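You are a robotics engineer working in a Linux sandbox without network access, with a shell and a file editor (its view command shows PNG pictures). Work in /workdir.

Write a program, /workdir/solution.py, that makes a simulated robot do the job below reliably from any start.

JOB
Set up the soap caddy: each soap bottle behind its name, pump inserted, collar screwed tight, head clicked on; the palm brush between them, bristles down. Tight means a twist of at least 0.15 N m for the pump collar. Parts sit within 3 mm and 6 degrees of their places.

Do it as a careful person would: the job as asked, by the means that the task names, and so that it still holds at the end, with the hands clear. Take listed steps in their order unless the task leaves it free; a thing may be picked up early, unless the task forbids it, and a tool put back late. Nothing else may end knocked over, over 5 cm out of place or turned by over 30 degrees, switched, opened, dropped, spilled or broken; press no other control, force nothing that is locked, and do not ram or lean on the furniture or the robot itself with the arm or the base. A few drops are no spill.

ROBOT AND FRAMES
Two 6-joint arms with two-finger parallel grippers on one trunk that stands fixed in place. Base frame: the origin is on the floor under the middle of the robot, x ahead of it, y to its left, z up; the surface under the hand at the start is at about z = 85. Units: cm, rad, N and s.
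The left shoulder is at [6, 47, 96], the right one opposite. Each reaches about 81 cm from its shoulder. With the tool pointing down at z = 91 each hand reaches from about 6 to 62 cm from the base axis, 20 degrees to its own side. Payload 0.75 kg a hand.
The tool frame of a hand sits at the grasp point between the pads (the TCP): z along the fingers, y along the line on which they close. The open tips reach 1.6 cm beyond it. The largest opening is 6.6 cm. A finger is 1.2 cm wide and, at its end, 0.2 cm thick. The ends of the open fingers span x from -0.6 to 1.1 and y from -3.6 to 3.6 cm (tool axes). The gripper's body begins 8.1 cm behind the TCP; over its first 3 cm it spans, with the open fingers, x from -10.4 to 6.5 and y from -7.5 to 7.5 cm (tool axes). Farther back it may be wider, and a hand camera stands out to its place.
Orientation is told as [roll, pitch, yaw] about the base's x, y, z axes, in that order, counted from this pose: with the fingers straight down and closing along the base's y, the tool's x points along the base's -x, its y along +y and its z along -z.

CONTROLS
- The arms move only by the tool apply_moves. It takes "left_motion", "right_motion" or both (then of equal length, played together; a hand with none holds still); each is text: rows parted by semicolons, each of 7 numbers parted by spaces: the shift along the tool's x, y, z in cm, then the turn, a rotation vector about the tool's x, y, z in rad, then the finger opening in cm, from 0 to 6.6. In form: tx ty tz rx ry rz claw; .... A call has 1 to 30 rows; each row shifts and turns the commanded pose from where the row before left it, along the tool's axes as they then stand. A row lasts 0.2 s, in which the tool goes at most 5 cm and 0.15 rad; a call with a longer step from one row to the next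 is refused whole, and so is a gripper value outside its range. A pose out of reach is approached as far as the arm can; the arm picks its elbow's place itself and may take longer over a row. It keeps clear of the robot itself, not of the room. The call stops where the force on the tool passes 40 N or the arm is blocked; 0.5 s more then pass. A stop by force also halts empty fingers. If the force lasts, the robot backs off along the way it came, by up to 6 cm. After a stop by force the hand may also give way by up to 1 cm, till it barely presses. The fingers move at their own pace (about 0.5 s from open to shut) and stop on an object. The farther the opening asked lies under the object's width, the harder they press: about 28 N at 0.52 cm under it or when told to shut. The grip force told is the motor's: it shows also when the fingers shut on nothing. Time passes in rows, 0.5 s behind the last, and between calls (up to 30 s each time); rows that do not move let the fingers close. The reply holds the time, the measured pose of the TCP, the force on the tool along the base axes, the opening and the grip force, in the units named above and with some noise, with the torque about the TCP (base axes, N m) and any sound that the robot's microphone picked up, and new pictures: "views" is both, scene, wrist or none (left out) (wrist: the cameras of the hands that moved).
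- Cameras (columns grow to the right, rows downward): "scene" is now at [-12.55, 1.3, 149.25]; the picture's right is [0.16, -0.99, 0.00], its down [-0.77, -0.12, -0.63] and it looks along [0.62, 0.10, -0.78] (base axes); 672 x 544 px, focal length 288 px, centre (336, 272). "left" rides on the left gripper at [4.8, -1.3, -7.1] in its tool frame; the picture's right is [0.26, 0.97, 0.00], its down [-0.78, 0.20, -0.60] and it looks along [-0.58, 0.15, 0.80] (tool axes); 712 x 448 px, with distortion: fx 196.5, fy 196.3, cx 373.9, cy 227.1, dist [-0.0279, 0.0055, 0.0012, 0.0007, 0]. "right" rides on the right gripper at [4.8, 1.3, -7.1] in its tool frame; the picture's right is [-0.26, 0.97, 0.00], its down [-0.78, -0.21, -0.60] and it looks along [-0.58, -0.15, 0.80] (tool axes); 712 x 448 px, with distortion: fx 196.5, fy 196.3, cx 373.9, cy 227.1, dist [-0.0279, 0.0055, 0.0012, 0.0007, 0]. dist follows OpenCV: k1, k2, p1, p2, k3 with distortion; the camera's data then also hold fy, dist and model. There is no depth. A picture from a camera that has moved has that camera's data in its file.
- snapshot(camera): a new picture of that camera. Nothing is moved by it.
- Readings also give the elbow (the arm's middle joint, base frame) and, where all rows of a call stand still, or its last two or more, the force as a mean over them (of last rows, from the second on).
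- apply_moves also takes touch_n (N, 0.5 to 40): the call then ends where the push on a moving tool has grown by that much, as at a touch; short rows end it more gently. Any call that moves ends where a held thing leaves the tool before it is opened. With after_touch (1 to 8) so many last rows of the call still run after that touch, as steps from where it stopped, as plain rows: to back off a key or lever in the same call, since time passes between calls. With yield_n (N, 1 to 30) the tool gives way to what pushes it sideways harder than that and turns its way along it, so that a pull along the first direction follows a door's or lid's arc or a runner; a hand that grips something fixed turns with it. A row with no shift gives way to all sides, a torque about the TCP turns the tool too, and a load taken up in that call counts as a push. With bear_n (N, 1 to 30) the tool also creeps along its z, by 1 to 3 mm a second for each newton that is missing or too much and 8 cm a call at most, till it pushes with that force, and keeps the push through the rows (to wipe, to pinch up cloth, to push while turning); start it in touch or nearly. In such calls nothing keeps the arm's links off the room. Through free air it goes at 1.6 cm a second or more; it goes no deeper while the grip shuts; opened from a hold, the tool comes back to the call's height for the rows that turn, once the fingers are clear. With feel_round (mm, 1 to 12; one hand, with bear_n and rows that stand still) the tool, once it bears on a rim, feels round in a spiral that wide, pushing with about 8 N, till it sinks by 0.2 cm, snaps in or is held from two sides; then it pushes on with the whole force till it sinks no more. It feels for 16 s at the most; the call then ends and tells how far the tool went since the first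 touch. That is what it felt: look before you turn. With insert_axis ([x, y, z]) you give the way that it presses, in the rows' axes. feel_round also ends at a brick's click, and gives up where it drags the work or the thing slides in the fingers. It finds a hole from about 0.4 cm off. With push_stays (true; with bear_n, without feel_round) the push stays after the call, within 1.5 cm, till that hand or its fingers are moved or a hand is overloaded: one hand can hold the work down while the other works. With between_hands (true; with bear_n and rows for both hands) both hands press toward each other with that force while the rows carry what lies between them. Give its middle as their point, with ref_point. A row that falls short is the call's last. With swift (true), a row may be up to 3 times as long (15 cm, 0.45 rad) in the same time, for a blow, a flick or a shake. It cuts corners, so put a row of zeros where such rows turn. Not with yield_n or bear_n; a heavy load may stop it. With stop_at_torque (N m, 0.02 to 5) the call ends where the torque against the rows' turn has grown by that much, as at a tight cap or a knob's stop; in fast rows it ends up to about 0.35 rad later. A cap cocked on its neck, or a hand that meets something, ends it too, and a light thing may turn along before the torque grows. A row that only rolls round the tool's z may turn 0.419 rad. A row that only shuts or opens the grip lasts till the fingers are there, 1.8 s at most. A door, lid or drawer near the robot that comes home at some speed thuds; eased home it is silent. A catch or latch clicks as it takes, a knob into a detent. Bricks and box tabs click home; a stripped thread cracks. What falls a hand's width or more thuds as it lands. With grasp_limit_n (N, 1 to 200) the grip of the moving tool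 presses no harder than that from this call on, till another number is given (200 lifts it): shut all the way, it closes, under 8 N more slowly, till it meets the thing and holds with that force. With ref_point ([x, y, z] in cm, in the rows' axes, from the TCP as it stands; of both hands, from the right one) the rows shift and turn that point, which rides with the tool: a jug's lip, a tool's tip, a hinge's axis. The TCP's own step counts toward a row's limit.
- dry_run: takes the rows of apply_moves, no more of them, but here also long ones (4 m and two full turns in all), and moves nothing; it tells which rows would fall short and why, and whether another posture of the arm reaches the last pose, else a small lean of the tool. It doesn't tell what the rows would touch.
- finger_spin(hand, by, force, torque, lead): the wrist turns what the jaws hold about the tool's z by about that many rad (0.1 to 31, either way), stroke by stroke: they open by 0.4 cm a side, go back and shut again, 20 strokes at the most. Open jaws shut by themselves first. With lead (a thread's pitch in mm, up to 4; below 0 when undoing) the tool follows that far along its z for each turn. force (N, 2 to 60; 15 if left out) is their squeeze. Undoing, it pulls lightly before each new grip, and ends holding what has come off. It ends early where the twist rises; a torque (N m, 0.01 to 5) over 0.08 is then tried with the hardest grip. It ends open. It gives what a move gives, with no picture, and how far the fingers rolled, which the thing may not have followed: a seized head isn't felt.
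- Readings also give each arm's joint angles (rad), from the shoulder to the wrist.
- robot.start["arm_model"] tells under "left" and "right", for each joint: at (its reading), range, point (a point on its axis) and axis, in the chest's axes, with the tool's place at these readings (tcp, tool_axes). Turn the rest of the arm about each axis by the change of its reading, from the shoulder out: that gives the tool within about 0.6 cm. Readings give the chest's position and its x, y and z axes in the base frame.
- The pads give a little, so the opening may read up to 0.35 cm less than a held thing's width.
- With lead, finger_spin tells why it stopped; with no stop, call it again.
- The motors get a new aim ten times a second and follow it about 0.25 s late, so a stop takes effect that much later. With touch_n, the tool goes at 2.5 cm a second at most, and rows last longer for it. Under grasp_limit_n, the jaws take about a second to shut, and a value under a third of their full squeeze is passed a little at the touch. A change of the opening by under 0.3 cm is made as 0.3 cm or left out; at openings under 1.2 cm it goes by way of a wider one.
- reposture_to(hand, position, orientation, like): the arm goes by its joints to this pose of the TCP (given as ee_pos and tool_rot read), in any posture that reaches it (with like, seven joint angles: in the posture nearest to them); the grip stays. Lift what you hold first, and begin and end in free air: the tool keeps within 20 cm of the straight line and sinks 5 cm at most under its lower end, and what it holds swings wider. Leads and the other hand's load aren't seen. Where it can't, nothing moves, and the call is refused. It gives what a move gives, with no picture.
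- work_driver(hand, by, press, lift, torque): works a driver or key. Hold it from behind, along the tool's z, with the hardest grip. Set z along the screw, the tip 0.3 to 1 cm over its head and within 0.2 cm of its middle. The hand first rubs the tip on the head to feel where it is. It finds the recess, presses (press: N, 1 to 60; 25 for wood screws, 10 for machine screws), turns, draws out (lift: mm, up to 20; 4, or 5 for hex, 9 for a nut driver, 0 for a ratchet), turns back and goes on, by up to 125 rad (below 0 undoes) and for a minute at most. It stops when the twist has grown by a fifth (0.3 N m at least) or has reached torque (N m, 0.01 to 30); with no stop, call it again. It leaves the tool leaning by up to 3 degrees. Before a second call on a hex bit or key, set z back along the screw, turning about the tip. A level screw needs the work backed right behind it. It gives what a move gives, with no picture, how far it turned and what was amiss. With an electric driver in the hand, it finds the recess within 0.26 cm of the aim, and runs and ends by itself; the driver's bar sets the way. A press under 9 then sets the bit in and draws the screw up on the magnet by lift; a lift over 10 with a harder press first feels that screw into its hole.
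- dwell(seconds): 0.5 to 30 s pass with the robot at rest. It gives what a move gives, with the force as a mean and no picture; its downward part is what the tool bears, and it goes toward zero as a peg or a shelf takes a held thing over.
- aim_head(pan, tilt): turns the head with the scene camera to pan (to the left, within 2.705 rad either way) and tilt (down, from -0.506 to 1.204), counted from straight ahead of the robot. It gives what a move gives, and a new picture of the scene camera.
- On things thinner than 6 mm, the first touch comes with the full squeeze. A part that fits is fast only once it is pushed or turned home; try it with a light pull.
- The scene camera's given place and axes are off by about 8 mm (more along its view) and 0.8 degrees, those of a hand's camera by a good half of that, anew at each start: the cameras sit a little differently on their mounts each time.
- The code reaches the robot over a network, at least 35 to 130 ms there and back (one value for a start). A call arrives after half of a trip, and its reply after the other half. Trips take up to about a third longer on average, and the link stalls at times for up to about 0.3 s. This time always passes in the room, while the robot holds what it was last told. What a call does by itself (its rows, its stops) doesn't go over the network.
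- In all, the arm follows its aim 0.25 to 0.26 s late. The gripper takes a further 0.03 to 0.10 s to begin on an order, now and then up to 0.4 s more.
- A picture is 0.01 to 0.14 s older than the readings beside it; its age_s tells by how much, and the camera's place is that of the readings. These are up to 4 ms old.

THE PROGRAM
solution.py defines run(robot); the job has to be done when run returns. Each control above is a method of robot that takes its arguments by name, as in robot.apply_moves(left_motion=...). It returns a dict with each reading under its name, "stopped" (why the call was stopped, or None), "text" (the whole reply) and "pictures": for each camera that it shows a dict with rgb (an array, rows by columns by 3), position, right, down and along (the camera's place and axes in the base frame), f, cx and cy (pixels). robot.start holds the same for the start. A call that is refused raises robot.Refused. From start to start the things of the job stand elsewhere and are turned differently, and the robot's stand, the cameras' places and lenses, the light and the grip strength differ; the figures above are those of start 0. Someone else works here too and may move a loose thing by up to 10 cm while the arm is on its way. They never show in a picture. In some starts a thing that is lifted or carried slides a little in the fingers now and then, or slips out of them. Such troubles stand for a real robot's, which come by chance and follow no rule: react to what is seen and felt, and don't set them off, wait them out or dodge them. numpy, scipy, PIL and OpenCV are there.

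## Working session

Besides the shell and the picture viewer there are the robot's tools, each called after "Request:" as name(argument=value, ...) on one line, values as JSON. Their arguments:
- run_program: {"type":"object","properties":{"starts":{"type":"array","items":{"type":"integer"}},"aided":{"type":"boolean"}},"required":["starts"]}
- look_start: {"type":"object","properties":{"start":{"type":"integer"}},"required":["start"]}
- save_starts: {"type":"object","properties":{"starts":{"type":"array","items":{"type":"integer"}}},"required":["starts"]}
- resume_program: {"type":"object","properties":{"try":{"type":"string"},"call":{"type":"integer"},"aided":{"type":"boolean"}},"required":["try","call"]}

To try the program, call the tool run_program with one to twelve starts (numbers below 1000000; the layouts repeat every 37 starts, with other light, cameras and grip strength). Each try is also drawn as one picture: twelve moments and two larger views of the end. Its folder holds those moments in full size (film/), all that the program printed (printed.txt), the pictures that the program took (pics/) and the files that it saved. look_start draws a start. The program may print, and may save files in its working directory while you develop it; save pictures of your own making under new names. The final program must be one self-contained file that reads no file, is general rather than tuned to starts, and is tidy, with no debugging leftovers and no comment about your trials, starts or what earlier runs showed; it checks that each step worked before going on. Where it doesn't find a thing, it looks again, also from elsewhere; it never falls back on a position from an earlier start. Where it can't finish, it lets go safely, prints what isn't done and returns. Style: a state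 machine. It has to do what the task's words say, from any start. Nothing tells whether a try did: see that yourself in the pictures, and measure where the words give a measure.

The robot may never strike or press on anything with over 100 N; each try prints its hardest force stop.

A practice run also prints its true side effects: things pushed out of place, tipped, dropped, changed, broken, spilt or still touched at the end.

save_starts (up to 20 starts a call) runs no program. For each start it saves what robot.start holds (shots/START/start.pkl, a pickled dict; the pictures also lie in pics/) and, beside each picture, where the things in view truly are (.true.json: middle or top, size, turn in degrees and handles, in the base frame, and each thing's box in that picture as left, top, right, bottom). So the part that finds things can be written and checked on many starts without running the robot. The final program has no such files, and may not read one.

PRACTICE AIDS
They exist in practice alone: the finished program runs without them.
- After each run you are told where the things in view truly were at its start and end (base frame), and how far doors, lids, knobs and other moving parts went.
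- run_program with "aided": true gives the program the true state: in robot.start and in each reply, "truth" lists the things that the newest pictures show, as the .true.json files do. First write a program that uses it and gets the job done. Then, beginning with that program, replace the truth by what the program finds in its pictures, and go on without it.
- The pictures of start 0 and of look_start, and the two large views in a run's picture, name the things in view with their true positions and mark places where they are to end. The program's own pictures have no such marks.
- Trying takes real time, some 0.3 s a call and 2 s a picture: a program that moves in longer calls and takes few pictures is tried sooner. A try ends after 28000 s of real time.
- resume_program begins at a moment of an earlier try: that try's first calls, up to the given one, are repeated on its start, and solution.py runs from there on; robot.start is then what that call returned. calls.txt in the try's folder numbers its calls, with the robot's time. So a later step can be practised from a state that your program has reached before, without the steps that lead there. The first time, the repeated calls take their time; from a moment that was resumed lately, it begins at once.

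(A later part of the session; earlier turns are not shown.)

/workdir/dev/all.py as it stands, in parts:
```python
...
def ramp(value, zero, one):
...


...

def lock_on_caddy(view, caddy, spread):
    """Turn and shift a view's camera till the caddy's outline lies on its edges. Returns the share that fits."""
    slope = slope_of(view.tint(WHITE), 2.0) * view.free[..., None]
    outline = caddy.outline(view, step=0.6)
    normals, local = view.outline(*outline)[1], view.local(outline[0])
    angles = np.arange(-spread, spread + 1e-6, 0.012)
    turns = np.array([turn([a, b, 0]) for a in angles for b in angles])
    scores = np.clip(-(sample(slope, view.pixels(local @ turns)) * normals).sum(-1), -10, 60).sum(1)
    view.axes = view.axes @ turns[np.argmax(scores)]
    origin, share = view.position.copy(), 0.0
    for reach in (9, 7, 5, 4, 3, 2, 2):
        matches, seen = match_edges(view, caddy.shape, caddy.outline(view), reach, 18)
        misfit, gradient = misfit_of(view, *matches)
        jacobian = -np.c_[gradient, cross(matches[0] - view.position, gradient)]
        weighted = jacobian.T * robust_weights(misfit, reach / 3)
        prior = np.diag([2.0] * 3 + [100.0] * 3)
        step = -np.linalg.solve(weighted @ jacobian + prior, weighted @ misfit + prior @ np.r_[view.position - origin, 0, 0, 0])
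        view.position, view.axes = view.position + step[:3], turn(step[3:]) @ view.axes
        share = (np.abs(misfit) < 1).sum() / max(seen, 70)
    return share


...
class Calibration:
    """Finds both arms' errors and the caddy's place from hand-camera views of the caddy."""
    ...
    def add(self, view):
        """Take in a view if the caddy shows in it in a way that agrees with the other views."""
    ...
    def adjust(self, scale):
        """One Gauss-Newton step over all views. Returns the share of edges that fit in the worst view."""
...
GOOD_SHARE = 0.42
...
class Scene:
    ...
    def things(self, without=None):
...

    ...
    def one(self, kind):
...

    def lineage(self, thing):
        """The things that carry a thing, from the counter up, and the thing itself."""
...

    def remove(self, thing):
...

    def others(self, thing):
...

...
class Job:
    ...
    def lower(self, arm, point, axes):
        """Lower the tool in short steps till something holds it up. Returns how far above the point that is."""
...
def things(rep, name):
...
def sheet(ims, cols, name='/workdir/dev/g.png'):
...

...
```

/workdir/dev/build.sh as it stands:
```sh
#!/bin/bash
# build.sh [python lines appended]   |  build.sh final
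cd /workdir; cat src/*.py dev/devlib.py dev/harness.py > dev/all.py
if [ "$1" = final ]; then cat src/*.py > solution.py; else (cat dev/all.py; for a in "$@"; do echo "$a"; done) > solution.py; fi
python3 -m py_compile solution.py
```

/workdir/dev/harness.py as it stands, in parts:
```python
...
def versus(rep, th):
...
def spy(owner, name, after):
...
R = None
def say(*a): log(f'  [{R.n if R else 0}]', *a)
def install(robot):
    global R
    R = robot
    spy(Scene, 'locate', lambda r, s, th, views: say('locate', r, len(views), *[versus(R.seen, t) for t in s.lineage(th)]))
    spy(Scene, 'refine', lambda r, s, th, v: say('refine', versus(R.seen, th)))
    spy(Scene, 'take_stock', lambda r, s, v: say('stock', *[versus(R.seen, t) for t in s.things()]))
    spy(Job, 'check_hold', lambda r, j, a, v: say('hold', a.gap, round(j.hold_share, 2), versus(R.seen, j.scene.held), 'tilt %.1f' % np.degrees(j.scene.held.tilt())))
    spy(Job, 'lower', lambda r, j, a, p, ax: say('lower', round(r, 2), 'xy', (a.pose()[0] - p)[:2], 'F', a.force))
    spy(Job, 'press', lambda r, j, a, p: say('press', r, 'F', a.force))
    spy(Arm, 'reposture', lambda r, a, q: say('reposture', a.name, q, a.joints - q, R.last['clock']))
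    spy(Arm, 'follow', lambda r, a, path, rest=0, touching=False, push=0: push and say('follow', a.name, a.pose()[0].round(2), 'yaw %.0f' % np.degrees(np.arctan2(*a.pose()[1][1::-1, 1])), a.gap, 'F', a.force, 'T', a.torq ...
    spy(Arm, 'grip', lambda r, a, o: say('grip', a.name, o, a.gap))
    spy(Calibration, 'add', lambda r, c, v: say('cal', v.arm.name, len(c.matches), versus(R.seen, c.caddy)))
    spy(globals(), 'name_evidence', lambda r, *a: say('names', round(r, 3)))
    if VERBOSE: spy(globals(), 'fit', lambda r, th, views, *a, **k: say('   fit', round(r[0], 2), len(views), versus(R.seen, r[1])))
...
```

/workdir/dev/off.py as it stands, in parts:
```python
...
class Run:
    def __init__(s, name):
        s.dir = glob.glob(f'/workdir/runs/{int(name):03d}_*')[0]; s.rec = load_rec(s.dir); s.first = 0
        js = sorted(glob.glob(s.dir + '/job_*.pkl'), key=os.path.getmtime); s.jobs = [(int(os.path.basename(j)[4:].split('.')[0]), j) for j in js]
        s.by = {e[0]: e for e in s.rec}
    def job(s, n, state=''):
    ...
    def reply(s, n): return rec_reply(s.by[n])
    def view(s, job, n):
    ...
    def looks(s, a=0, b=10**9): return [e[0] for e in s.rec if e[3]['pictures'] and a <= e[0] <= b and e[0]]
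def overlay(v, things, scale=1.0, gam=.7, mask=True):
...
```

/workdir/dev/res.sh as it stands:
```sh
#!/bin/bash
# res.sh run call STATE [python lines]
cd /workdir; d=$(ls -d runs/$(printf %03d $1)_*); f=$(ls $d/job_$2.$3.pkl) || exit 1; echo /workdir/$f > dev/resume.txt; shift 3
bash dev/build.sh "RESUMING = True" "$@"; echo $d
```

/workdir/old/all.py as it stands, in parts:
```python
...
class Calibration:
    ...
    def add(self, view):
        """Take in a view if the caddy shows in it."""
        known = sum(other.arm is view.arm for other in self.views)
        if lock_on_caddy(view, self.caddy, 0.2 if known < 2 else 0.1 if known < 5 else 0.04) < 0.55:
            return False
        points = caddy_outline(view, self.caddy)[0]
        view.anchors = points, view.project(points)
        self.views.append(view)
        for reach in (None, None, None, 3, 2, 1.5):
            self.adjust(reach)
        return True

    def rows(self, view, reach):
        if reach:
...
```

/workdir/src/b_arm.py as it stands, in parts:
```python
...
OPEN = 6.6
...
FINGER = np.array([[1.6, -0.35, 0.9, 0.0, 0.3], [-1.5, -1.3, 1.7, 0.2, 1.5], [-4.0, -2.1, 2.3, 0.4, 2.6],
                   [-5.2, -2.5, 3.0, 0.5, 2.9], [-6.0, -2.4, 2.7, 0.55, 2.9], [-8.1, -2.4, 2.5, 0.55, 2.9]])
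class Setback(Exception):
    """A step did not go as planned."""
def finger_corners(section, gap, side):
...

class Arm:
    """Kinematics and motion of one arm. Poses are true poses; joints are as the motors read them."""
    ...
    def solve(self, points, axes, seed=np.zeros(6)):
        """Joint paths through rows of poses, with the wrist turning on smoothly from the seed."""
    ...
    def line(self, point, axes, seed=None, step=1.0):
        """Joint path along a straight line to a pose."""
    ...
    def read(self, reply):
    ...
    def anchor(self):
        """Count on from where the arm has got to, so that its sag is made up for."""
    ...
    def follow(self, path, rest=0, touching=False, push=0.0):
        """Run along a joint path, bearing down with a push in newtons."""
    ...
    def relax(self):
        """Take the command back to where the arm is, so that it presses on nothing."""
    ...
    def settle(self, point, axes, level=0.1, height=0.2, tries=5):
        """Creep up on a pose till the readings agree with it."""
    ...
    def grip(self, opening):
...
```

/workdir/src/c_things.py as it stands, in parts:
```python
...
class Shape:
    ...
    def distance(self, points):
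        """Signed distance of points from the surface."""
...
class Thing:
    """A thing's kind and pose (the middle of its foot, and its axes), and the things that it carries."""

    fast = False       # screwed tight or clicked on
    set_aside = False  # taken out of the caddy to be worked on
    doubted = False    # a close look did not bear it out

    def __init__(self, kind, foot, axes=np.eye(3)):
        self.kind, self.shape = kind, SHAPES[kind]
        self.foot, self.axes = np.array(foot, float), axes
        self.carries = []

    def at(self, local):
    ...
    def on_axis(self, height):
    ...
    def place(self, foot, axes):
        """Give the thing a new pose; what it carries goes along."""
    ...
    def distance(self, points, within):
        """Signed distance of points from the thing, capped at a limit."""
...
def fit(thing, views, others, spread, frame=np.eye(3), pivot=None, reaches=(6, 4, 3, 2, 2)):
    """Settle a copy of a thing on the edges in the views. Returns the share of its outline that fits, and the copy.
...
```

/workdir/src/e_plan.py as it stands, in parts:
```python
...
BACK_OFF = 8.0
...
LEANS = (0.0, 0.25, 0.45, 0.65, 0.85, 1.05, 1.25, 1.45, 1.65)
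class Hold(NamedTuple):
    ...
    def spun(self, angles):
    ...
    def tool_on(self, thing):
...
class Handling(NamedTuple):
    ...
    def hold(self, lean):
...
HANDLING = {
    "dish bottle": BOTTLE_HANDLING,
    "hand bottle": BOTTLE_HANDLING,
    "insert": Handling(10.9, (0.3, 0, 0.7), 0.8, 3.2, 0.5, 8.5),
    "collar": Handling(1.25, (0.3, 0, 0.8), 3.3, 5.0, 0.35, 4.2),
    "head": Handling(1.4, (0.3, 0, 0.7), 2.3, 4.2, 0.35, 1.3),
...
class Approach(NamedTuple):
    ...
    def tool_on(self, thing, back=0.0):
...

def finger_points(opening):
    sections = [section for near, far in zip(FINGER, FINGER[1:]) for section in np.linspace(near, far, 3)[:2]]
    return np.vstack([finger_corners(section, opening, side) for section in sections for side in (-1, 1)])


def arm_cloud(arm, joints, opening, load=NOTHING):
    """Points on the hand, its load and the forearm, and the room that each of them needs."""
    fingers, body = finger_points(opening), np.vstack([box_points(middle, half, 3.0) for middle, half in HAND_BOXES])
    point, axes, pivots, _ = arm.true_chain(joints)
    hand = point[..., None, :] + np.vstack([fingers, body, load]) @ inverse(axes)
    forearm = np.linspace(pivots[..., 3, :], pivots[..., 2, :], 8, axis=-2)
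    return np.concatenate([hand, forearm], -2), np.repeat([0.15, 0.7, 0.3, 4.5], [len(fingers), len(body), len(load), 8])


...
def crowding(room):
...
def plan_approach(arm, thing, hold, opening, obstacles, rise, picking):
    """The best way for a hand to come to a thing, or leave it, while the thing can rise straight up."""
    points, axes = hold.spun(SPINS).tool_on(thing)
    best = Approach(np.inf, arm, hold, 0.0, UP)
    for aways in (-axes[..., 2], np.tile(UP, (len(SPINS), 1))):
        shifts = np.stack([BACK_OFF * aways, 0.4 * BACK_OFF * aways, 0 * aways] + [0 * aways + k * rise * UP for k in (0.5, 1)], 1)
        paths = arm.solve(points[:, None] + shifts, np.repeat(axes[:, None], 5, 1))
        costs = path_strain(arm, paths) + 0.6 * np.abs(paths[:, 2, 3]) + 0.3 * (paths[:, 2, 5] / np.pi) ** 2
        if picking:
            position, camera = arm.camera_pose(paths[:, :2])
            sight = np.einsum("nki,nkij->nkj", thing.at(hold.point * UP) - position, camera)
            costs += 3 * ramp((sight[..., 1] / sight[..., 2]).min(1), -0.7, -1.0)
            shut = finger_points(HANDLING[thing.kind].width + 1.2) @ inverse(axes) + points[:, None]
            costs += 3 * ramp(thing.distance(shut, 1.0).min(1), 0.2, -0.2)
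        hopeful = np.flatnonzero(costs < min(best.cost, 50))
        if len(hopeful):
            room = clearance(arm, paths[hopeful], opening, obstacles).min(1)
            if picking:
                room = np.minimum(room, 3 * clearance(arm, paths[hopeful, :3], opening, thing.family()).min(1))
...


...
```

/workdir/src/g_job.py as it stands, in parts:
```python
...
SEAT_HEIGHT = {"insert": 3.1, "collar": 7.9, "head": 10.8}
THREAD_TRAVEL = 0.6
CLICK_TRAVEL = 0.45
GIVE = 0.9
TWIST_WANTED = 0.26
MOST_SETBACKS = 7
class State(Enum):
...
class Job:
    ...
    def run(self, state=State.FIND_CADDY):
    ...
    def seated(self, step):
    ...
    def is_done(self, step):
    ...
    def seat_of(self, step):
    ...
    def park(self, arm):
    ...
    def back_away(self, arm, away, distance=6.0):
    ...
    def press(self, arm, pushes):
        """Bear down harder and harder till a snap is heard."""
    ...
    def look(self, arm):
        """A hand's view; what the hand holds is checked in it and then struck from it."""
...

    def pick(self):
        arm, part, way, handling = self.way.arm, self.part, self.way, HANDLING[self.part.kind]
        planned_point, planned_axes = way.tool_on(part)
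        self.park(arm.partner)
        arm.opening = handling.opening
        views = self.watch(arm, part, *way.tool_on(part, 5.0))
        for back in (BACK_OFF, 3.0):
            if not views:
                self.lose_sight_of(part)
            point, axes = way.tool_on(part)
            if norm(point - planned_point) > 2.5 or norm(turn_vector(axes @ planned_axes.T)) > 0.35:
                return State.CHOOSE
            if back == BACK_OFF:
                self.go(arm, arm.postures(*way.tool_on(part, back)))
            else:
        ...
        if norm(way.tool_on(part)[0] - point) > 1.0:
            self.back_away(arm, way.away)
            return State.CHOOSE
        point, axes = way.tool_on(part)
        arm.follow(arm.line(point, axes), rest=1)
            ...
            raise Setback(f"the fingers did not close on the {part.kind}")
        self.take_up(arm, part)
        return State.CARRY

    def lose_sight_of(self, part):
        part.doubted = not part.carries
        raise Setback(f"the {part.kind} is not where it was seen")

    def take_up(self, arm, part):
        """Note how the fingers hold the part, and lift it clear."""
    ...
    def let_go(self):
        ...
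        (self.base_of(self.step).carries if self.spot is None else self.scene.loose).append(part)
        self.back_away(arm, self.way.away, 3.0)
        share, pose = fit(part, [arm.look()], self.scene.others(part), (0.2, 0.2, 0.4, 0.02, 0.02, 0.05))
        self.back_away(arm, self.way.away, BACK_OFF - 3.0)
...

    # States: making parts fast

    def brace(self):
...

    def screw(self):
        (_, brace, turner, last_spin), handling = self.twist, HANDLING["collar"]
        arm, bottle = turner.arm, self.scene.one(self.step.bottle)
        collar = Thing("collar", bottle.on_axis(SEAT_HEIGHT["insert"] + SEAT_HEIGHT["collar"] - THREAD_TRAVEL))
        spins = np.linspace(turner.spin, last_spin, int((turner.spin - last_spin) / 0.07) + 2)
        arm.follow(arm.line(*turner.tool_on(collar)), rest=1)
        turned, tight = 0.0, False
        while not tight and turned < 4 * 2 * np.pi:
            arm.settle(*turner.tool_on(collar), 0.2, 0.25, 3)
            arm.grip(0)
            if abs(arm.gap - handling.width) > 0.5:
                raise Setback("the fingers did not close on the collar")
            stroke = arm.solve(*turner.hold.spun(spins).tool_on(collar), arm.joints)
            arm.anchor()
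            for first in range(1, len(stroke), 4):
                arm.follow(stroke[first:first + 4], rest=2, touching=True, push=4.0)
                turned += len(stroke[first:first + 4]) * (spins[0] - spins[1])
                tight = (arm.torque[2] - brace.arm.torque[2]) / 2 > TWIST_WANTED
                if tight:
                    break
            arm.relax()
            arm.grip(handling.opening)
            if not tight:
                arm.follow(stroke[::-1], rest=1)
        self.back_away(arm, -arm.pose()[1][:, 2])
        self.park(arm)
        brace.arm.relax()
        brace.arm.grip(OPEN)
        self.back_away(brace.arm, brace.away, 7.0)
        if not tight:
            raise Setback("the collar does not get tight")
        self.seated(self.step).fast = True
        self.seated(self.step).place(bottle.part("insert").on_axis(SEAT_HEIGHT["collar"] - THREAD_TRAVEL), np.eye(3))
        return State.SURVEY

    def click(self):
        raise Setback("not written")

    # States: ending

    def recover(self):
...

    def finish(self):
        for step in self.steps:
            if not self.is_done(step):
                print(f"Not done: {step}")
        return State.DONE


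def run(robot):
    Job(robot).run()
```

```bash
cd /workdir && python3 - <<'EOF'
p='/workdir/src/e_plan.py'; s=open(p).read()
old=s[s.index("def finger_points("):s.index("def arm_cloud")]
s=s.replace(old,'''def finger_points(opening):
    sections = [section for near, far, count in zip(FINGER, FINGER[1:], (4, 2, 1, 1, 2))
                for section in np.linspace(near, far, count, endpoint=False)]
    corners = np.array([finger_corners(section, opening, side) for section in sections for side in (-1, 1)])
    return np.concatenate([corners, (corners[:, :2] + corners[:, 2:]) / 2], 1).reshape(-1, 3)


''')
s=s.replace('''            costs += 3 * ramp(thing.distance(shut, 1.0).min(1), 0.2, -0.2)
''','''            costs += 3 * ramp(thing.distance(shut, 1.0).min(1), 0.2, -0.2)
        if picking and thing.kind == "head":
            costs += crowding(2 * (0.7 - np.abs(axes[..., 1] @ thing.axes[:, 0])))
''')
open(p,'w').write(s)

p='/workdir/src/c_things.py'; s=open(p).read()
s=s.replace('''    fast = False       # screwed tight or clicked on
''','''    turned = 0.0       # how far it has been screwed on
    fast = False       # screwed tight or clicked on
''')
open(p,'w').write(s)

p='/workdir/src/g_job.py'; s=open(p).read()
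s=s.replace('''    def pick(self):
        arm, part, way, handling = self.way.arm, self.part, self.way, HANDLING[self.part.kind]
''','''    def pick(self):
        if not self.grasp(self.part):
            return State.CHOOSE
        self.take_up(self.way.arm, self.part)
        return State.CARRY

    def grasp(self, part):
        """Close the fingers on a part. Returns False if it has moved so far that a new plan is needed."""
        arm, way, handling = self.way.arm, self.way, HANDLING[part.kind]
''')
s=s.replace('''> 0.35:
                return State.CHOOSE
''','''> 0.35:
                return False
''')
s=s.replace('''            self.back_away(arm, way.away)
            return State.CHOOSE
''','''            self.back_away(arm, way.away)
            return False
''')
s=s.replace('''        self.take_up(arm, part)
        return State.CARRY

    def lose''','''        return True

    def lose''')
s=s.replace('''        part.doubted = not part.carries
''','''        part.doubted = not part.carries and self.scene.lineage(part)[0].kind != "caddy"
''')
old=s[s.index("        self.back_away(arm, self.way.away, 3.0)\n        share"):s.index("    # States: making parts fast")]
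s=s.replace(old,'''        share, rise = self.inspect(arm, part)
        if self.spot is None and (share < 0.2 or rise > 1.3):
            self.scene.remove(part)
            raise Setback(f"the {part.kind} does not sit in its place")
        return State.SURVEY

    def inspect(self, arm, part):
        """Draw the hand back from a part. Returns how well the part shows, and how far it stands above its place."""
        self.back_away(arm, self.way.away, 3.0)
        share, pose = fit(part, [arm.look()], self.scene.others(part), (0.2, 0.2, 0.4, 0.02, 0.02, 0.05))
        self.back_away(arm, self.way.away, BACK_OFF - 3.0)
        return share, pose.foot[2] - part.foot[2]

''')
old=s[s.index("    def screw(self)"):s.index("    # States: ending")]
s=s.replace(old,'''    def screw(self):
        (_, brace, turner, last_spin), handling = self.twist, HANDLING["collar"]
        arm, bottle, collar = turner.arm, self.scene.one(self.step.bottle), self.seated(self.step)
        home = Thing("collar", bottle.on_axis(SEAT_HEIGHT["insert"] + SEAT_HEIGHT["collar"] - THREAD_TRAVEL))
        spins, pitch = np.linspace(turner.spin, last_spin, int((turner.spin - last_spin) / 0.07) + 2, retstep=True)
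        arm.follow(arm.line(*turner.tool_on(home)), rest=1)
        most = max(collar.turned, THREAD_TURN) + 1.5 * np.pi
        while not collar.fast and collar.turned < most:
            arm.settle(*turner.tool_on(home), 0.2, 0.25, 3)
            arm.grip(0)
            if abs(arm.gap - handling.width) > 0.5:
                raise Setback("the fingers did not close on the collar")
            stroke, done = arm.solve(*turner.hold.spun(spins).tool_on(home), arm.joints), 1
            arm.anchor()
            while done < len(stroke) and not collar.fast:
                rows = stroke[done:done + max(3, int((collar.turned - 0.93 * THREAD_TURN) / pitch))]
                arm.follow(rows, rest=2, touching=True, push=4.0)
                done, collar.turned = done + len(rows), collar.turned - len(rows) * pitch
                collar.fast = (arm.torque[2] - brace.arm.torque[2]) / 2 > TWIST_WANTED
            arm.relax()
            arm.grip(handling.opening)
            if not collar.fast:
                arm.follow(stroke[-2::-1][len(stroke) % 2::2], rest=1)
        self.back_away(arm, -arm.pose()[1][:, 2])
        self.park(arm)
        brace.arm.relax()
        brace.arm.grip(OPEN)
        self.back_away(brace.arm, brace.away, 7.0)
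        if not collar.fast:
            raise Setback("the collar does not get tight")
        collar.place(bottle.part("insert").on_axis(SEAT_HEIGHT["collar"] - THREAD_TRAVEL), np.eye(3))
        return State.SURVEY

    def click(self):
        """Take hold of a head that sits on its stem without having clicked, and press it home."""
        head, handling = self.seated(self.step), HANDLING["head"]
        self.way = min((plan_approach(arm, head, handling.hold(lean), handling.opening, self.scene.things(head), 1.0, True)
                        for arm, lean in product(self.arms, LEANS[:5])), key=lambda way: way.cost)
        if np.isinf(self.way.cost):
            raise Setback("no hand can reach the head")
        if not self.grasp(head):
            return State.CHOOSE
        arm = self.way.arm
        arm.heard = ""
        head.fast = self.press(arm, (10, 18, 24, 30))
        arm.relax()
        arm.grip(handling.opening)
        head.place(self.seat_of(self.step), head.axes)
        share, rise = self.inspect(arm, head)
        head.fast = head.fast or (share > GOOD_SHARE and rise < CLICK_TRAVEL / 2)
        if not head.fast:
            raise Setback("the head does not click on")
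        return State.SURVEY

''')
s=s.replace("THREAD_TRAVEL = 0.6\n","THREAD_TRAVEL, THREAD_TURN = 0.6, 4 * np.pi\n").replace("TWIST_WANTED = 0.26","TWIST_WANTED = 0.28")
old=s[s.index("    def finish(self)"):s.index("def run(robot)")]
s=s.replace(old,'''    def finish(self):
        for step in self.steps:
            if not self.is_done(step):
                print(f"Not done: {step}")
        return State.DONE


''')
open(p,'w').write(s)
p='/workdir/dev/harness.py'; s=open(p).read()
s=s.replace("    spy(Arm, 'grip',","    spy(Job, 'inspect', lambda r, j, a, p: say('inspect', np.round(r, 2), versus(R.seen, p)))\n    spy(Arm, 'grip',")
open(p,'w').write(s)
EOF
bash dev/build.sh "STOP = lambda job, st: sum(job.setbacks.values()) >= 3"
```

```text
(no output)
```

Request:
run_program(starts=[0,2,3,5,6,12], aided=true)

```text
start 0: the program ran to its end; ended at 214 s after 106 calls; force stops 0; side effects: sc pump0 is still touched; picture: runs/022_start0/film.png
truly, at the start (base frame, cm): soap caddy middle [52.2, -3.5, 86.5], turned -84.0 degrees; dish soap bottle middle [38.5, 20.4, 90.8], turned -57.0 degrees; pump insert middle [50.1, -21.5, 91.9], turned -82.0 degrees; hand soap bottle middle [50.5, 20.9, 90.8], turned 12.0 degrees; pump insert middle [50.9, -27.1, 91.9], turned -82.0 degrees; palm brush middle [64.3, -27.0, 88.7], turned 76.0 degrees; pump collar middle [51.4, 12.3, 85.9], turned -120.0 degrees; pump head middle [37.3, 3.9, 86.1], turned -91.0 degrees; pump collar middle [39.4, -1.5, 85.9], turned -80.0 degrees; pump head middle [37.2, -17.8, 86.1], turned -24.0 degrees; pump stand middle [50.5, -24.3, 89.7], turned -82.0 degrees; scrubbing brush middle [65.7, 18.1, 89.2], turned -20.0 degrees; dish cloth middle [71.2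, -8.2, 85.3], its own corners [[57.5, 4.0, 85.5], [58.8, -20.9, 85.3], [83.8, -20.0, 85.5], [82.7, 5.0, 85.4]], 100% lying open
truly, at the end (base frame, cm): soap caddy middle [52.2, -3.5, 86.5], turned -84.0 degrees; dish soap bottle middle [51.5, 3.9, 91.6], turned -58.0 degrees; pump insert middle [39.2, 13.5, 105.5], turned -50.0 degrees; hand soap bottle middle [50.5, 20.9, 90.8], turned 12.0 degrees; palm brush middle [64.3, -27.0, 88.7], turned 76.0 degrees; pump collar middle [51.4, 12.3, 85.9], turned -120.0 degrees; pump head middle [37.3, 3.9, 86.1], turned -91.0 degrees; pump collar middle [39.4, -1.5, 85.9], turned -80.0 degrees; pump head middle [37.2, -17.8, 86.1], turned -24.0 degrees; scrubbing brush middle [65.7, 18.1, 89.2], turned -20.0 degrees; sink stopper middle [64.0, 30.0, 86.9], turned -90.0 degrees
truly, parts that move: rice cooker heat dial turns from 210 (shut) to 0 (open) degrees: 210 at the start, 210 to 210 on the way, 210 at the end
Setback in CARRY: it found no way there; nothing moved
Setback in SEAT: it found no way there; nothing moved
Setback in SEAT: it found no way there; nothing moved

start 2: the program ran to its end; ended at 642 s after 363 calls; force stops 3, the hardest at 42 N; side effects: sc pump0 is still touched; picture: runs/022_start2/film.png
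truly, at the start (base frame, cm): soap caddy middle [44.8, -3.3, 86.5], turned -83.0 degrees; dish soap bottle middle [46.9, 31.8, 90.8], turned -47.0 degrees; pump insert middle [34.4, -23.8, 91.9], turned -100.0 degrees; hand soap bottle middle [42.9, 17.6, 90.8], turned -85.0 degrees; pump insert middle [33.5, -29.3, 91.9], turned -100.0 degrees; palm brush middle [50.4, -25.5, 88.7], turned 11.0 degrees; pump collar middle [34.3, 4.7, 85.9], turned 156.0 degrees; pump head middle [30.9, -8.0, 86.1], turned -176.0 degrees; pump collar middle [35.7, 17.6, 85.9], turned 26.0 degrees; pump head middle [31.1, -13.9, 86.1], turned -78.0 degrees; pump stand middle [34.0, -26.5, 89.7], turned -100.0 degrees; scrubbing brush middle [60.7, 18.1, 89.2], turned -20.0 degrees; dish cloth middle [66.2, -8.2, 85.3], its own corners [[52.5, 4.0, 85.5], [53.8, -20.9, 85.3], [78.8, -19.9, 85.5], [77.7, 5.0, 85.4]], 100% lying open; sink stopper middle [59.0, 30.0, 86.9], turned -90.0 degrees
truly, at the end (base frame, cm): soap caddy middle [44.8, -3.2, 86.5], turned -83.0 degrees; dish soap bottle middle [43.8, 4.2, 91.6], turned -74.0 degrees; pump insert middle [43.8, 4.1, 94.9], turned 10.0 degrees; hand soap bottle middle [45.7, -10.6, 91.6], turned -4.0 degrees; pump insert middle [45.7, -10.6, 94.9], turned -89.0 degrees; palm brush middle [50.4, -25.5, 88.7], turned 11.0 degrees; pump collar middle [43.8, 4.2, 97.1], turned 155.0 degrees; pump head middle [30.9, -8.0, 86.1], turned -176.0 degrees; pump collar middle [45.7, -10.6, 97.7], turned -3.0 degrees; pump head middle [31.1, -13.9, 86.1], turned -78.0 degrees; pump stand middle [33.9, -26.5, 89.7], turned -100.0 degrees; dish cloth middle [66.2, -8.2, 85.3], its own corners [[52.5, 4.0, 85.5], [53.8, -20.9, 85.3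], [78.8, -19.9, 85.5], [77.7, 5.0, 85.4]], 100% lying open; scrubbing brush middle [60.7, 18.1, 89.2], turned -20.0 degrees; rice cooker heat dial middle [73.3, -26.0, 90.2], turned to 210.0 degrees (shut 210.0, open 0.0); sink stopper middle [59.0, 30.0, 86.9], turned -90.0 degrees
truly, parts that move: rice cooker heat dial turns from 210 (shut) to 0 (open) degrees: 210 at the start, 210 to 210 on the way, 210 at the end; left store cupboard door turns from 0 (shut) to 108 (open) degrees: 0 at the start, 0 to 0 on the way, 0 at the end
Setback in BRACE: stopped in row 28 (left hand): the force on the tool passed its limit at 41 N (the readings are from after the stop); the commanded pose is now the measured one
Setback in BRACE: stopped in row 28 (left hand): the force on the tool passed its limit at 42 N (the readings are from after the stop); the commanded pose is now the measured one
Setback in BRACE: stopped in row 28 (left hand): the force on the tool passed its limit at 42 N (the readings are from after the stop); the commanded pose is now the measured one

start 3: the program ran to its end; ended at 1032 s after 644 calls; force stops 0; side effects: none; picture: runs/022_start3/film.png
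truly, at the start (base frame, cm): soap caddy middle [49.0, 7.6, 86.5], turned -90.0 degrees; dish soap bottle middle [50.6, 40.3, 90.8], turned 29.0 degrees; pump insert middle [55.0, -14.1, 91.9], turned -94.0 degrees; hand soap bottle middle [48.2, 29.0, 90.8], turned -89.0 degrees; pump insert middle [54.6, -19.7, 91.9], turned -94.0 degrees; palm brush middle [45.1, -21.3, 88.7], turned -25.0 degrees; pump collar middle [37.7, 11.9, 85.9], turned 105.0 degrees; pump head middle [37.0, 3.3, 86.1], turned 47.0 degrees; pump collar middle [36.2, 18.2, 85.9], turned -73.0 degrees; pump head middle [36.5, -6.5, 86.1], turned 22.0 degrees; scrubbing brush middle [65.7, 28.1, 89.2], turned -20.0 degrees
truly, at the end (base frame, cm): soap caddy middle [49.1, 7.5, 86.5], turned -90.0 degrees; dish soap bottle middle [49.0, 15.0, 91.6], turned -5.0 degrees; pump insert middle [49.0, 0.1, 94.9], turned -66.0 degrees; hand soap bottle middle [49.0, 0.1, 91.6], turned -108.0 degrees; pump insert middle [48.9, 15.0, 94.9], turned -98.0 degrees; palm brush middle [49.1, 7.6, 89.5], turned -44.0 degrees; pump collar middle [49.0, 15.0, 97.1], turned 98.0 degrees; pump head middle [50.0, 14.4, 100.9], turned 61.0 degrees; pump collar middle [49.0, 0.1, 97.1], turned 144.0 degrees; pump head middle [49.8, -0.8, 100.8], turned 40.0 degrees; pump stand middle [54.8, -16.9, 89.7], turned -94.0 degrees; sink stopper middle [64.0, 40.0, 86.9], turned -90.0 degrees
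truly, parts that move: rice cooker heat dial turns from 210 (shut) to 0 (open) degrees: 210 at the start, 210 to 210 on the way, 210 at the end; left store cupboard door turns from 0 (shut) to 108 (open) degrees: 0 at the start, 0 to 0 on the way, 0 at the end; right store cupboard door turns from 0 (shut) to 108 (open) degrees: 0 at the start, 0 to 0 on the way, 0 at the end

start 5: the program ran to its end; ended at 377 s after 143 calls; force stops 0; side effects: none; picture: runs/022_start5/film.png
truly, at the start (base frame, cm): soap caddy middle [52.4, 6.4, 86.5], turned 89.0 degrees; dish soap bottle middle [38.5, 34.2, 90.8], turned -89.0 degrees; pump insert middle [52.4, -15.5, 91.9], turned -90.0 degrees; hand soap bottle middle [50.0, 28.1, 90.8], turned 128.0 degrees; pump insert middle [52.4, -21.1, 91.9], turned -90.0 degrees; palm brush middle [38.2, -22.2, 88.7], turned 131.0 degrees; pump collar middle [40.8, 8.0, 85.9], turned -119.0 degrees; pump head middle [42.7, 15.0, 86.1], turned -109.0 degrees; pump collar middle [36.0, 19.4, 85.9], turned -88.0 degrees; pump head middle [41.3, -7.4, 86.1], turned 106.0 degrees; pump stand middle [52.4, -18.3, 89.7], turned -90.0 degrees
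truly, at the end (base frame, cm): soap caddy middle [52.4, 6.4, 86.5], turned 89.0 degrees; dish soap bottle middle [38.5, 34.2, 90.8], turned -89.0 degrees; pump insert middle [52.4, -15.5, 91.9], turned -90.0 degrees; hand soap bottle middle [50.0, 28.1, 90.8], turned 128.0 degrees; pump insert middle [52.4, -21.1, 91.9], turned -90.0 degrees; palm brush middle [38.2, -22.2, 88.7], turned 131.0 degrees; pump collar middle [40.8, 8.0, 85.9], turned -119.0 degrees; pump head middle [42.7, 15.0, 86.1], turned -109.0 degrees; pump collar middle [36.0, 19.4, 85.9], turned -88.0 degrees; pump head middle [41.3, -7.4, 86.1], turned 106.0 degrees; pump stand middle [52.4, -18.3, 89.7], turned -90.0 degrees; sink stopper middle [64.0, 40.0, 86.9], turned -90.0 degrees; scrubbing brush middle [65.7, 28.1, 89.2], turned -20.0 degrees
truly, parts that move: rice cooker heat dial turns from 210 (shut) to 0 (open) degrees: 210 at the start, 210 to 210 on the way, 210 at the end
Setback in READ_NAMES: the names on the caddy cannot be read
Setback in READ_NAMES: the names on the caddy cannot be read
Setback in CALIBRATE: the views of the caddy do not agree

start 6: the program ran to its end; ended at 312 s after 181 calls; force stops 0; side effects: none; picture: runs/022_start6/film.png
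truly, at the start (base frame, cm): soap caddy middle [52.4, 10.6, 86.5], turned -87.0 degrees; dish soap bottle middle [46.6, 36.5, 90.8], turned -48.0 degrees; pump insert middle [54.6, -5.3, 91.9], turned -86.0 degrees; hand soap bottle middle [48.8, 26.6, 90.8], turned 74.0 degrees; pump insert middle [54.9, -10.8, 91.9], turned -86.0 degrees; palm brush middle [44.7, -11.2, 88.7], turned -111.0 degrees; pump collar middle [41.9, 15.5, 85.9], turned -83.0 degrees; pump head middle [38.8, 9.2, 86.1], turned -71.0 degrees; pump collar middle [37.4, 26.7, 85.9], turned 93.0 degrees; pump head middle [38.2, -3.5, 86.1], turned 134.0 degrees; pump stand middle [54.7, -8.1, 89.7], turned -86.0 degrees; scrubbing brush middle [65.7, 33.1, 89.2], turned -20.0 degrees
truly, at the end (base frame, cm): soap caddy middle [52.4, 10.6, 86.5], turned -87.0 degrees; dish soap bottle middle [37.1, -15.3, 90.8], turned -169.0 degrees; pump insert middle [37.1, -15.2, 94.1], turned -110.0 degrees; hand soap bottle middle [48.8, 26.6, 90.8], turned 74.0 degrees; pump insert middle [54.9, -10.8, 91.9], turned -86.0 degrees; palm brush middle [44.7, -11.2, 88.7], turned -111.0 degrees; pump collar middle [41.9, 15.5, 85.9], turned -83.0 degrees; pump head middle [38.8, 9.2, 86.1], turned -71.0 degrees; pump collar middle [37.1, -15.3, 96.9], turned -34.0 degrees; pump head middle [38.2, -3.5, 86.1], turned 134.0 degrees; sink stopper middle [64.0, 45.0, 86.9], turned -90.0 degrees; scrubbing brush middle [65.7, 33.1, 89.2], turned -20.0 degrees
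truly, parts that move: rice cooker heat dial turns from 210 (shut) to 0 (open) degrees: 210 at the start, 210 to 210 on the way, 210 at the end; left store cupboard door turns from 0 (shut) to 108 (open) degrees: 0 at the start, 0 to 0 on the way, 0 at the end
Setback in BRACE: the hands cannot both reach the bottle
Setback in BRACE: the hands cannot both reach the bottle
Setback in BRACE: the hands cannot both reach the bottle

start 12: the program ran to its end; ended at 987 s after 558 calls; force stops 0; side effects: sc brush is still touched; picture: runs/022_start12/film.png
truly, at the start (base frame, cm): soap caddy middle [45.8, 9.3, 86.5], turned -103.0 degrees; dish soap bottle middle [38.3, 36.3, 90.8], turned 48.0 degrees; pump insert middle [34.5, -10.7, 91.9], turned -61.0 degrees; hand soap bottle middle [41.2, 27.2, 90.8], turned 165.0 degrees; pump insert middle [37.3, -15.6, 91.9], turned -61.0 degrees; palm brush middle [54.9, -15.1, 88.7], turned 3.0 degrees; pump collar middle [32.0, 8.9, 85.9], turned -119.0 degrees; pump head middle [34.5, 1.2, 86.1], turned -106.0 degrees; pump collar middle [33.6, 19.6, 85.9], turned -71.0 degrees; pump head middle [35.3, -3.9, 86.1], turned -95.0 degrees; pump stand middle [35.9, -13.2, 89.7], turned -61.0 degrees; scrubbing brush middle [60.7, 28.1, 89.2], turned -20.0 degrees; sink stopper middle [59.0, 40.0, 86.9], turned -90.0 degrees; dish cloth middle [66.2, 1.8, 85.3], its own corners [[52.5, 14.0, 85.5], [53.8, -10.9, 85.3], [78.8, -9.9, 85.5], [77.7, 15.0, 85.4]], 100% lying open
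truly, at the end (base frame, cm): soap caddy middle [45.9, 9.2, 86.5], turned -104.0 degrees; dish soap bottle middle [47.8, 16.6, 91.6], turned 27.0 degrees; pump insert middle [47.7, 16.6, 94.9], turned -22.0 degrees; hand soap bottle middle [44.1, 1.9, 91.6], turned 145.0 degrees; pump insert middle [44.1, 2.0, 94.9], turned -65.0 degrees; palm brush middle [31.6, 7.6, 91.9], turned 10.0 degrees; pump collar middle [47.8, 16.6, 97.1], turned -115.0 degrees; pump head middle [46.7, 17.2, 100.9], turned -121.0 degrees; pump collar middle [44.1, 1.9, 97.1], turned -66.0 degrees; pump head middle [43.0, 2.4, 100.9], turned -109.0 degrees; pump stand middle [35.9, -13.1, 89.7], turned -58.0 degrees; scrubbing brush middle [60.7, 28.1, 89.2], turned -20.0 degrees; dish cloth middle [66.2, 1.8, 85.3], its own corners [[52.5, 14.0, 85.5], [53.8, -10.9, 85.3], [78.8, -9.9, 85.5], [77.7, 15.0, 85.4]], 100% lying open; sink stopper middle [59.0, 40.0, 86.9], turned -90.0 degrees
truly, parts that move: rice cooker heat dial turns from 210 (shut) to 0 (open) degrees: 210 at the start, 210 to 210 on the way, 210 at the end; left store cupboard door turns from 0 (shut) to 108 (open) degrees: 0 at the start, 0 to 0 on the way, 0 at the end; right store cupboard door turns from 0 (shut) to 108 (open) degrees: 0 at the start, 0 to 0 on the way, 0 at the end
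Setback in CALIBRATE: the views of the caddy do not agree
Setback in CALIBRATE: the views of the caddy do not agree
Setback in CARRY: it found no way there; nothing moved
```

```bash
cd /workdir; ls -l --time-style=full-iso runs/022_*/{job_0*,log.txt}; for s in 0 12; do echo == $s; grep -B8 SETBACK runs/022_start$s/log.txt | grep -v '  fit' | cut -c1-220; done; grep -h reposture runs/022_*/log.txt | wc -l
```

```text
-rw-r--r-- 1 agent agent 210752 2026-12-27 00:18:35.427349978 +0000 runs/022_start0/job_0.FIND_CADDY.pkl
-rw-r--r-- 1 agent agent   6975 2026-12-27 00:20:48.875354856 +0000 runs/022_start0/log.txt
-rw-r--r-- 1 agent agent 213068 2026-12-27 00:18:35.771349991 +0000 runs/022_start12/job_0.FIND_CADDY.pkl
-rw-r--r-- 1 agent agent  30940 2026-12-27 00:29:42.787374370 +0000 runs/022_start12/log.txt
-rw-r--r-- 1 agent agent 268853 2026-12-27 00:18:35.935349997 +0000 runs/022_start2/job_0.FIND_CADDY.pkl
-rw-r--r-- 1 agent agent  20159 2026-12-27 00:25:28.355365070 +0000 runs/022_start2/log.txt
-rw-r--r-- 1 agent agent 218536 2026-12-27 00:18:36.095350003 +0000 runs/022_start3/job_0.FIND_CADDY.pkl
-rw-r--r-- 1 agent agent  33184 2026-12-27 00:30:49.991376826 +0000 runs/022_start3/log.txt
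-rw-r--r-- 1 agent agent 189285 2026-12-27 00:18:47.575350422 +0000 runs/022_start5/job_0.FIND_CADDY.pkl
-rw-r--r-- 1 agent agent   5348 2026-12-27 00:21:51.415357141 +0000 runs/022_start5/log.txt
-rw-r--r-- 1 agent agent 233904 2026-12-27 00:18:48.031350439 +0000 runs/022_start6/job_0.FIND_CADDY.pkl
-rw-r--r-- 1 agent agent  11054 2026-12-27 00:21:50.815357119 +0000 runs/022_start6/log.txt
== 0
  [80] locate True 2 stand:-1.4,5.1,-0.1 y1 insert:-1.8,5.5,-0.2
  [83] locate True 3 stand:-2.0,5.1,0.1 y1 insert:-1.8,5.6,-0.2
  [85] grip right 0 0.95
[87] CARRY seat the insert of the dish bottle t=184.5 cpu=20
  SETBACK it found no way there; nothing moved ['carry:1674', 'watch:1441', 'go:1375', 'travel:384', 'new:1970', 'reposture:374', 'call:1854', 'call:67', '_answer:53']
--
  [93] locate True 1 caddy:-1.9,4.7,0.1 y0 dish bottle:-2.6,7.1,-0.0
  [95] hold 0.95 0.82 insert:-4.5,7.2,2.5 t18 tilt 17.4
  [95] locate True 2 caddy:-1.9,4.7,0.1 y0 dish bottle:-3.0,6.7,-0.3
[95] SEAT seat the insert of the dish bottle t=196.2 cpu=21
  SETBACK it found no way there; nothing moved ['seat:1695', 'go:1375', 'travel:384', 'new:1970', 'reposture:374', 'call:1854', 'call:67', '_answer:53']
--
  [100] locate True 1 caddy:-1.9,4.7,0.1 y0 dish bottle:-2.3,7.1,-0.5
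  [102] hold 0.95 0.82 insert:-3.8,7.7,3.0 t18 tilt 17.2
  [102] locate True 2 caddy:-1.9,4.7,0.1 y0 dish bottle:-2.5,6.9,-0.9
[102] SEAT seat the insert of the dish bottle t=211.7 cpu=22
  SETBACK it found no way there; nothing moved ['seat:1695', 'go:1375', 'travel:384', 'new:1970', 'reposture:374', 'call:1854', 'call:67', '_answer:53']
== 12
  [7] cal left 2 caddy:-33.6,-8.8,0.0 y1
  [9] cal left 2 caddy:-33.6,-8.8,0.0 y1
  [11] cal left 2 caddy:-33.6,-8.8,0.0 y1
  [13] cal left 2 caddy:-33.6,-8.8,0.0 y1
  [15] cal left 2 caddy:-33.6,-8.8,0.0 y1
  [17] cal left 2 caddy:-33.6,-8.8,0.0 y1
  [19] cal left 2 caddy:-33.6,-8.8,0.0 y1
  [22] cal left 2 caddy:-33.6,-8.8,0.0 y1
  SETBACK the views of the caddy do not agree ['calibrate:1474']
--
  [29] cal left 2 caddy:-24.6,9.3,0.0 y-6
  [31] cal left 2 caddy:-24.6,9.3,0.0 y-6
  [33] cal left 2 caddy:-24.6,9.3,0.0 y-6
  [36] cal left 2 caddy:-24.6,9.3,0.0 y-6
  [38] cal left 2 caddy:-24.6,9.3,0.0 y-6
  [40] cal left 2 caddy:-24.6,9.3,0.0 y-6
  [42] cal left 3 caddy:-4.9,-3.4,0.0 y-3
  [44] cal left 4 caddy:-8.3,-4.5,0.0 y-2
  SETBACK the views of the caddy do not agree ['calibrate:1474']
--
  [549] locate True 2 brush:-1.3,-3.5,0.4
  [552] locate True 3 brush:-1.4,-3.5,0.5
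  [554] grip left 0 3.16
[556] CARRY seat the brush t=985.6 cpu=46
  SETBACK it found no way there; nothing moved ['carry:1674', 'watch:1441', 'go:1375', 'travel:384', 'new:1970', 'reposture:374', 'call:1854', 'call:67', '_answer:53']
17
```

```bash
cd /workdir/dev && python3 - <<'EOF'
s=open('off.py').read()
s=s.replace("def __init__(s, name):\n        s.dir = glob.glob(f'/workdir/runs/{int(name):03d}_*')[0]","def __init__(s, name, start='*'):\n        s.dir = glob.glob(f'/workdir/runs/{int(name):03d}_start{start}')[0]")
open('off.py','w').write(s)
s=open('res.sh').read()
s=s.replace("d=$(ls -d runs/$(printf %03d $1)_*)","d=$(ls -d runs/$1)")
open('res.sh','w').write(s)
EOF
cat > u6.py <<'EOF'
from off import *
for st,n,state in ((0,87,'CARRY'),(0,95,'SEAT'),(12,556,'CARRY')):
    r = Run(22, st); j = r.job(n, state); a = j.way.arm
    class Stop(Exception): pass
    def tr(s, path): print(st, s.name, 'from', s.joints, s.pose()[0]); print(np.c_[path, s.pose(path)[0]]); raise Stop
    Arm.travel = tr
    try: getattr(j, state.lower())()
    except Stop: pass
EOF
python3 u6.py; grep -h reposture ../runs/022_*/log.txt | grep -v SETB| cut -c1-150
```

```text
0 right from [ 0.542 -0.038  2.183  0.122 -0.456 -0.087] [ 49.108 -21.519 107.38 ]
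[[  0.542  -0.078   2.134   0.159  -0.368  -0.126  49.23  -21.521 109.847]
 [  0.542  -0.119   2.086   0.196  -0.281  -0.166  49.108 -21.519 112.38 ]
 [  0.585  -0.103   2.051   0.064  -0.201  -0.02   48.003 -18.713 111.777]
 [  0.628  -0.087   2.016  -0.069  -0.122   0.126  46.88  -16.35  111.099]
 [  0.672  -0.072   1.981  -0.201  -0.043   0.272  45.826 -14.413 110.426]
 [  0.715  -0.056   1.946  -0.334   0.036   0.418  44.909 -12.858 109.84 ]
 [  0.758  -0.04    1.911  -0.466   0.116   0.564  44.17  -11.627 109.422]
 [  0.801  -0.024   1.876  -0.598   0.195   0.71   43.627 -10.651 109.247]
 [  0.845  -0.009   1.842  -0.731   0.274   0.855  43.267  -9.858 109.38 ]
 [  0.888   0.007   1.807  -0.863   0.353   1.001  43.054  -9.177 109.875]
 [  0.931   0.023   1.772  -0.995   0.432   1.147  42.93   -8.545 110.768]]
0 right from [ 1.115  0.559  0.984 -0.841  0.733  0.983] [ 43.877   8.348 110.689]
[[  1.106   0.556   1.001  -0.696   0.659   0.835  42.805   9.668 109.636]
 [  1.097   0.552   1.018  -0.551   0.584   0.686  41.75   10.889 109.025]
 [  1.088   0.549   1.036  -0.405   0.51    0.538  40.805  11.977 108.83 ]
 [  1.079   0.546   1.053  -0.26    0.436   0.39   40.052  12.9   109.006]
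 [  1.07    0.543   1.071  -0.115   0.361   0.242  39.559  13.624 109.488]
 [  1.061   0.54    1.088   0.03    0.287   0.093  39.375  14.119 110.197]
 [  1.052   0.536   1.106   0.176   0.213  -0.055  39.531  14.358 111.041]
 [  1.044   0.533   1.123   0.321   0.138  -0.203  40.033  14.32  111.924]
 [  1.035   0.53    1.141   0.466   0.064  -0.352  40.863  13.991 112.75 ]
 [  1.026   0.527   1.158   0.611  -0.011  -0.5    41.986  13.365 113.423]
 [  1.017   0.524   1.175   0.757  -0.085  -0.648  43.341  12.443 113.862]
 [  1.008   0.52    1.193   0.902  -0.159  -0.797  44.855  11.239 113.994]
 [  0.999   0.517   1.21    1.047  -0.234  -0.945  46.438   9.775 113.768]
 [  0.99    0.514   1.228   1.192  -0.308  -1.093  47.996   8.082 113.152]
 [  0.981   0.511   1.245   1.337  -0.382  -1.241  49.427   6.203 112.134]
 [  0.972   0.507   1.263   1.483  -0.457  -1.39   50.637   4.185 110.726]]
12 left from [ 1.012  0.162  2.313  0.211 -0.599 -0.148] [34.089  7.888 94.756]
[[  1.002   0.142   2.299   0.107  -0.516  -0.03   33.372   7.348  94.836]
 [  0.993   0.122   2.284   0.003  -0.432   0.087  32.791   7.102  94.862]
 [  0.984   0.102   2.27   -0.101  -0.349   0.205  32.39    7.138  94.857]
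 [  0.974   0.082   2.256  -0.205  -0.266   0.323  32.203   7.438  94.85 ]
 [  0.965   0.061   2.242  -0.309  -0.183   0.441  32.258   7.983  94.878]
 [  0.956   0.041   2.228  -0.413  -0.099   0.558  32.566   8.751  94.983]
 [  0.946   0.021   2.214  -0.518  -0.016   0.676  33.13    9.717  95.212]
 [  0.937   0.001   2.2    -0.622   0.067   0.794  33.936  10.859  95.612]
 [  0.928  -0.019   2.186  -0.726   0.151   0.912  34.96   12.152  96.229]
 [  0.918  -0.039   2.172  -0.83    0.234   1.029  36.165  13.574  97.105]
 [  0.909  -0.06    2.158  -0.934   0.317   1.147  37.5    15.101  98.275]
 [  0.9    -0.08    2.144  -1.038   0.4     1.265  38.909  16.713  99.766]
 [  0.89   -0.1     2.13   -1.142   0.484   1.383  40.324  18.39  101.594]
 [  0.89   -0.069   2.158  -1.259   0.466   1.512  40.473  18.428  99.966]
 [  0.89   -0.038   2.187  -1.375   0.449   1.642  40.475  18.422  98.303]
 [  0.89   -0.006   2.215  -1.491   0.432   1.772  40.324  18.39   96.594]]
  [76] reposture right [ 0.228 -0.297  2.354 -0.468 -0.271  0.39 ] [-0.001  0.003  0.002  0.014  0.009 -0.018] 163.9
  [89] reposture right [ 0.111 -1.012  2.521  0.33   0.204 -0.321] [ 0.     0.005  0.001  0.017  0.005 -0.019] 187.8
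  [545] reposture left [ 1.066  0.04   2.199  0.494 -0.269 -0.346] [-0.007  0.005 -0.002  0.     0.014  0.   ] 970.6
  [154] reposture right [ 0.713  0.241  1.936 -0.357 -0.261  0.249] [-0.004  0.007 -0.001 -0.003  0.015 -0.001] 270.8
  [250] reposture right [ 0.559  0.031  1.867 -0.259  0.281  0.196] [ 0.005  0.025  0.022  0.001 -0.009 -0.001] 448.5
  [78] reposture right [ 0.386  0.045  2.062 -0.479 -0.218  0.326] [-0.003  0.003  0.002 -0.003  0.014  0.002] 159.7
  [91] reposture right [ 0.85   0.22   1.548 -0.841  0.215  0.89 ] [-0.001  0.007  0.025 -0.014 -0.009  0.014] 178.5
  [162] reposture right [ 0.808  0.59   1.442 -0.579 -0.217  0.483] [ 0.002  0.008  0.019 -0.02   0.009  0.02 ] 277.6
  [250] reposture right [ 0.657  0.34   1.498 -0.448  0.229  0.372] [ 0.001  0.034  0.002  0.01   0.001 -0.011] 443.8
  [362] reposture right [ 0.572  0.034  2.131 -0.54  -0.315  0.377] [-0.002  0.004 -0.    -0.005  0.017  0.003] 609.0
  [479] reposture right [ 0.456 -0.107  1.99  -0.356  0.284  0.25 ] [ 0.003  0.023  0.019  0.021 -0.001 -0.018] 813.6
  [612] reposture right [ 0.306  0.039  2.284 -0.221 -0.25   0.12 ] [-0.003  0.004  0.002  0.003  0.009 -0.008] 985.6
  [625] reposture right [ 0.828  0.213  1.777 -0.249  0.219  0.369] [-0.002  0.007  0.02   0.017  0.001 -0.016] 1002.4
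```

```bash
cd /workdir/dev && cat > u2.py <<'EOF'
from off import *
r = Run(22, int(sys.argv[1])); j = r.job(int(sys.argv[2]), 'CALIB'); c = j.scene.one('caddy'); cal = Calibration(j.arms, c); ims=[]
spy(A.__dict__, 'lock_on_caddy', lambda s, v, c, sp: (print('  lock', round(s,2)), ims.append(overlay(v,[c],.6))))
for n in r.looks(int(sys.argv[2])+1, int(sys.argv[3])):
    v = r.view(j, n); cal.add(v); print(n, len(cal.matches), round(cal.adjust(.66),2) if cal.matches else '', versus(r.reply(n), c), np.degrees(v.arm.errors[:6]).round(1), v.arm.errors[9:12])
sheet(ims, 4)
EOF
head -3 ../runs/022_start12/log.txt | cut -c1-400; python3 u2.py 12 3 22
```

```text
[0] FIND_CADDY  t=0.0 cpu=0
  [3] stock caddy:-10.2,-3.4,0.0 y-2 stand:-11.1,-2.1,0.0 y1 insert:-11.1,-2.3,0.0 insert:-11.1,-2.8,0.0 dish bottle:-12.5,-5.9,0.0 hand bottle:-13.4,-7.3,0.0 brush:-13.6,-1.7,0.0 collar:-9.4,-4.8,0.0 collar:-8.7,-7.5,0.0 head:-12.3,-3.7,0.0 y-4 head:-8.2,-4.9,0.0 y5
[3] CALIBRATE  t=6.8 cpu=5
  lock 0.8
5 1 0.93 caddy:-69.4,12.9,0.0 y0 [-0.6  1.1  0.7 10.6 12.1  1.9] [-0.431 -0.22  -0.773]
  lock 0.58
7 2 0.8 caddy:-30.9,-7.8,0.0 y1 [ 0.2  1.  -0.8  3.7  4.5  2.5] [ 0.469 -0.95   1.545]
  lock 0.84
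9 2 0.73 caddy:-28.9,-7.8,0.0 y1 [ 0.2  0.9 -0.7  3.5  4.2  2.4] [ 0.409 -0.876  1.402]
  lock 0.7
11 2 0.66 caddy:-26.9,-7.8,0.0 y0 [ 0.3  0.8 -0.6  3.3  3.9  2.4] [ 0.342 -0.807  1.252]
  lock 0.64
13 2 0.64 caddy:-25.2,-7.7,0.0 y0 [ 0.3  0.7 -0.6  3.   3.6  2.3] [ 0.28  -0.743  1.112]
  lock 0.38
15 2 0.57 caddy:-23.8,-7.6,0.0 y0 [ 0.3  0.6 -0.5  2.8  3.4  2.3] [ 0.23  -0.692  1.001]
  lock 0.49
17 2 0.56 caddy:-22.8,-7.6,0.0 y0 [ 0.3  0.6 -0.4  2.7  3.3  2.3] [ 0.195 -0.656  0.922]
  lock 0.89
19 2 0.55 caddy:-22.0,-7.6,0.0 y0 [ 0.4  0.5 -0.4  2.6  3.2  2.3] [ 0.171 -0.631  0.869]
  lock 0.61
22 2 0.56 caddy:-21.4,-7.6,0.0 y0 [ 0.4  0.5 -0.4  2.5  3.1  2.2] [ 0.155 -0.613  0.832]
```

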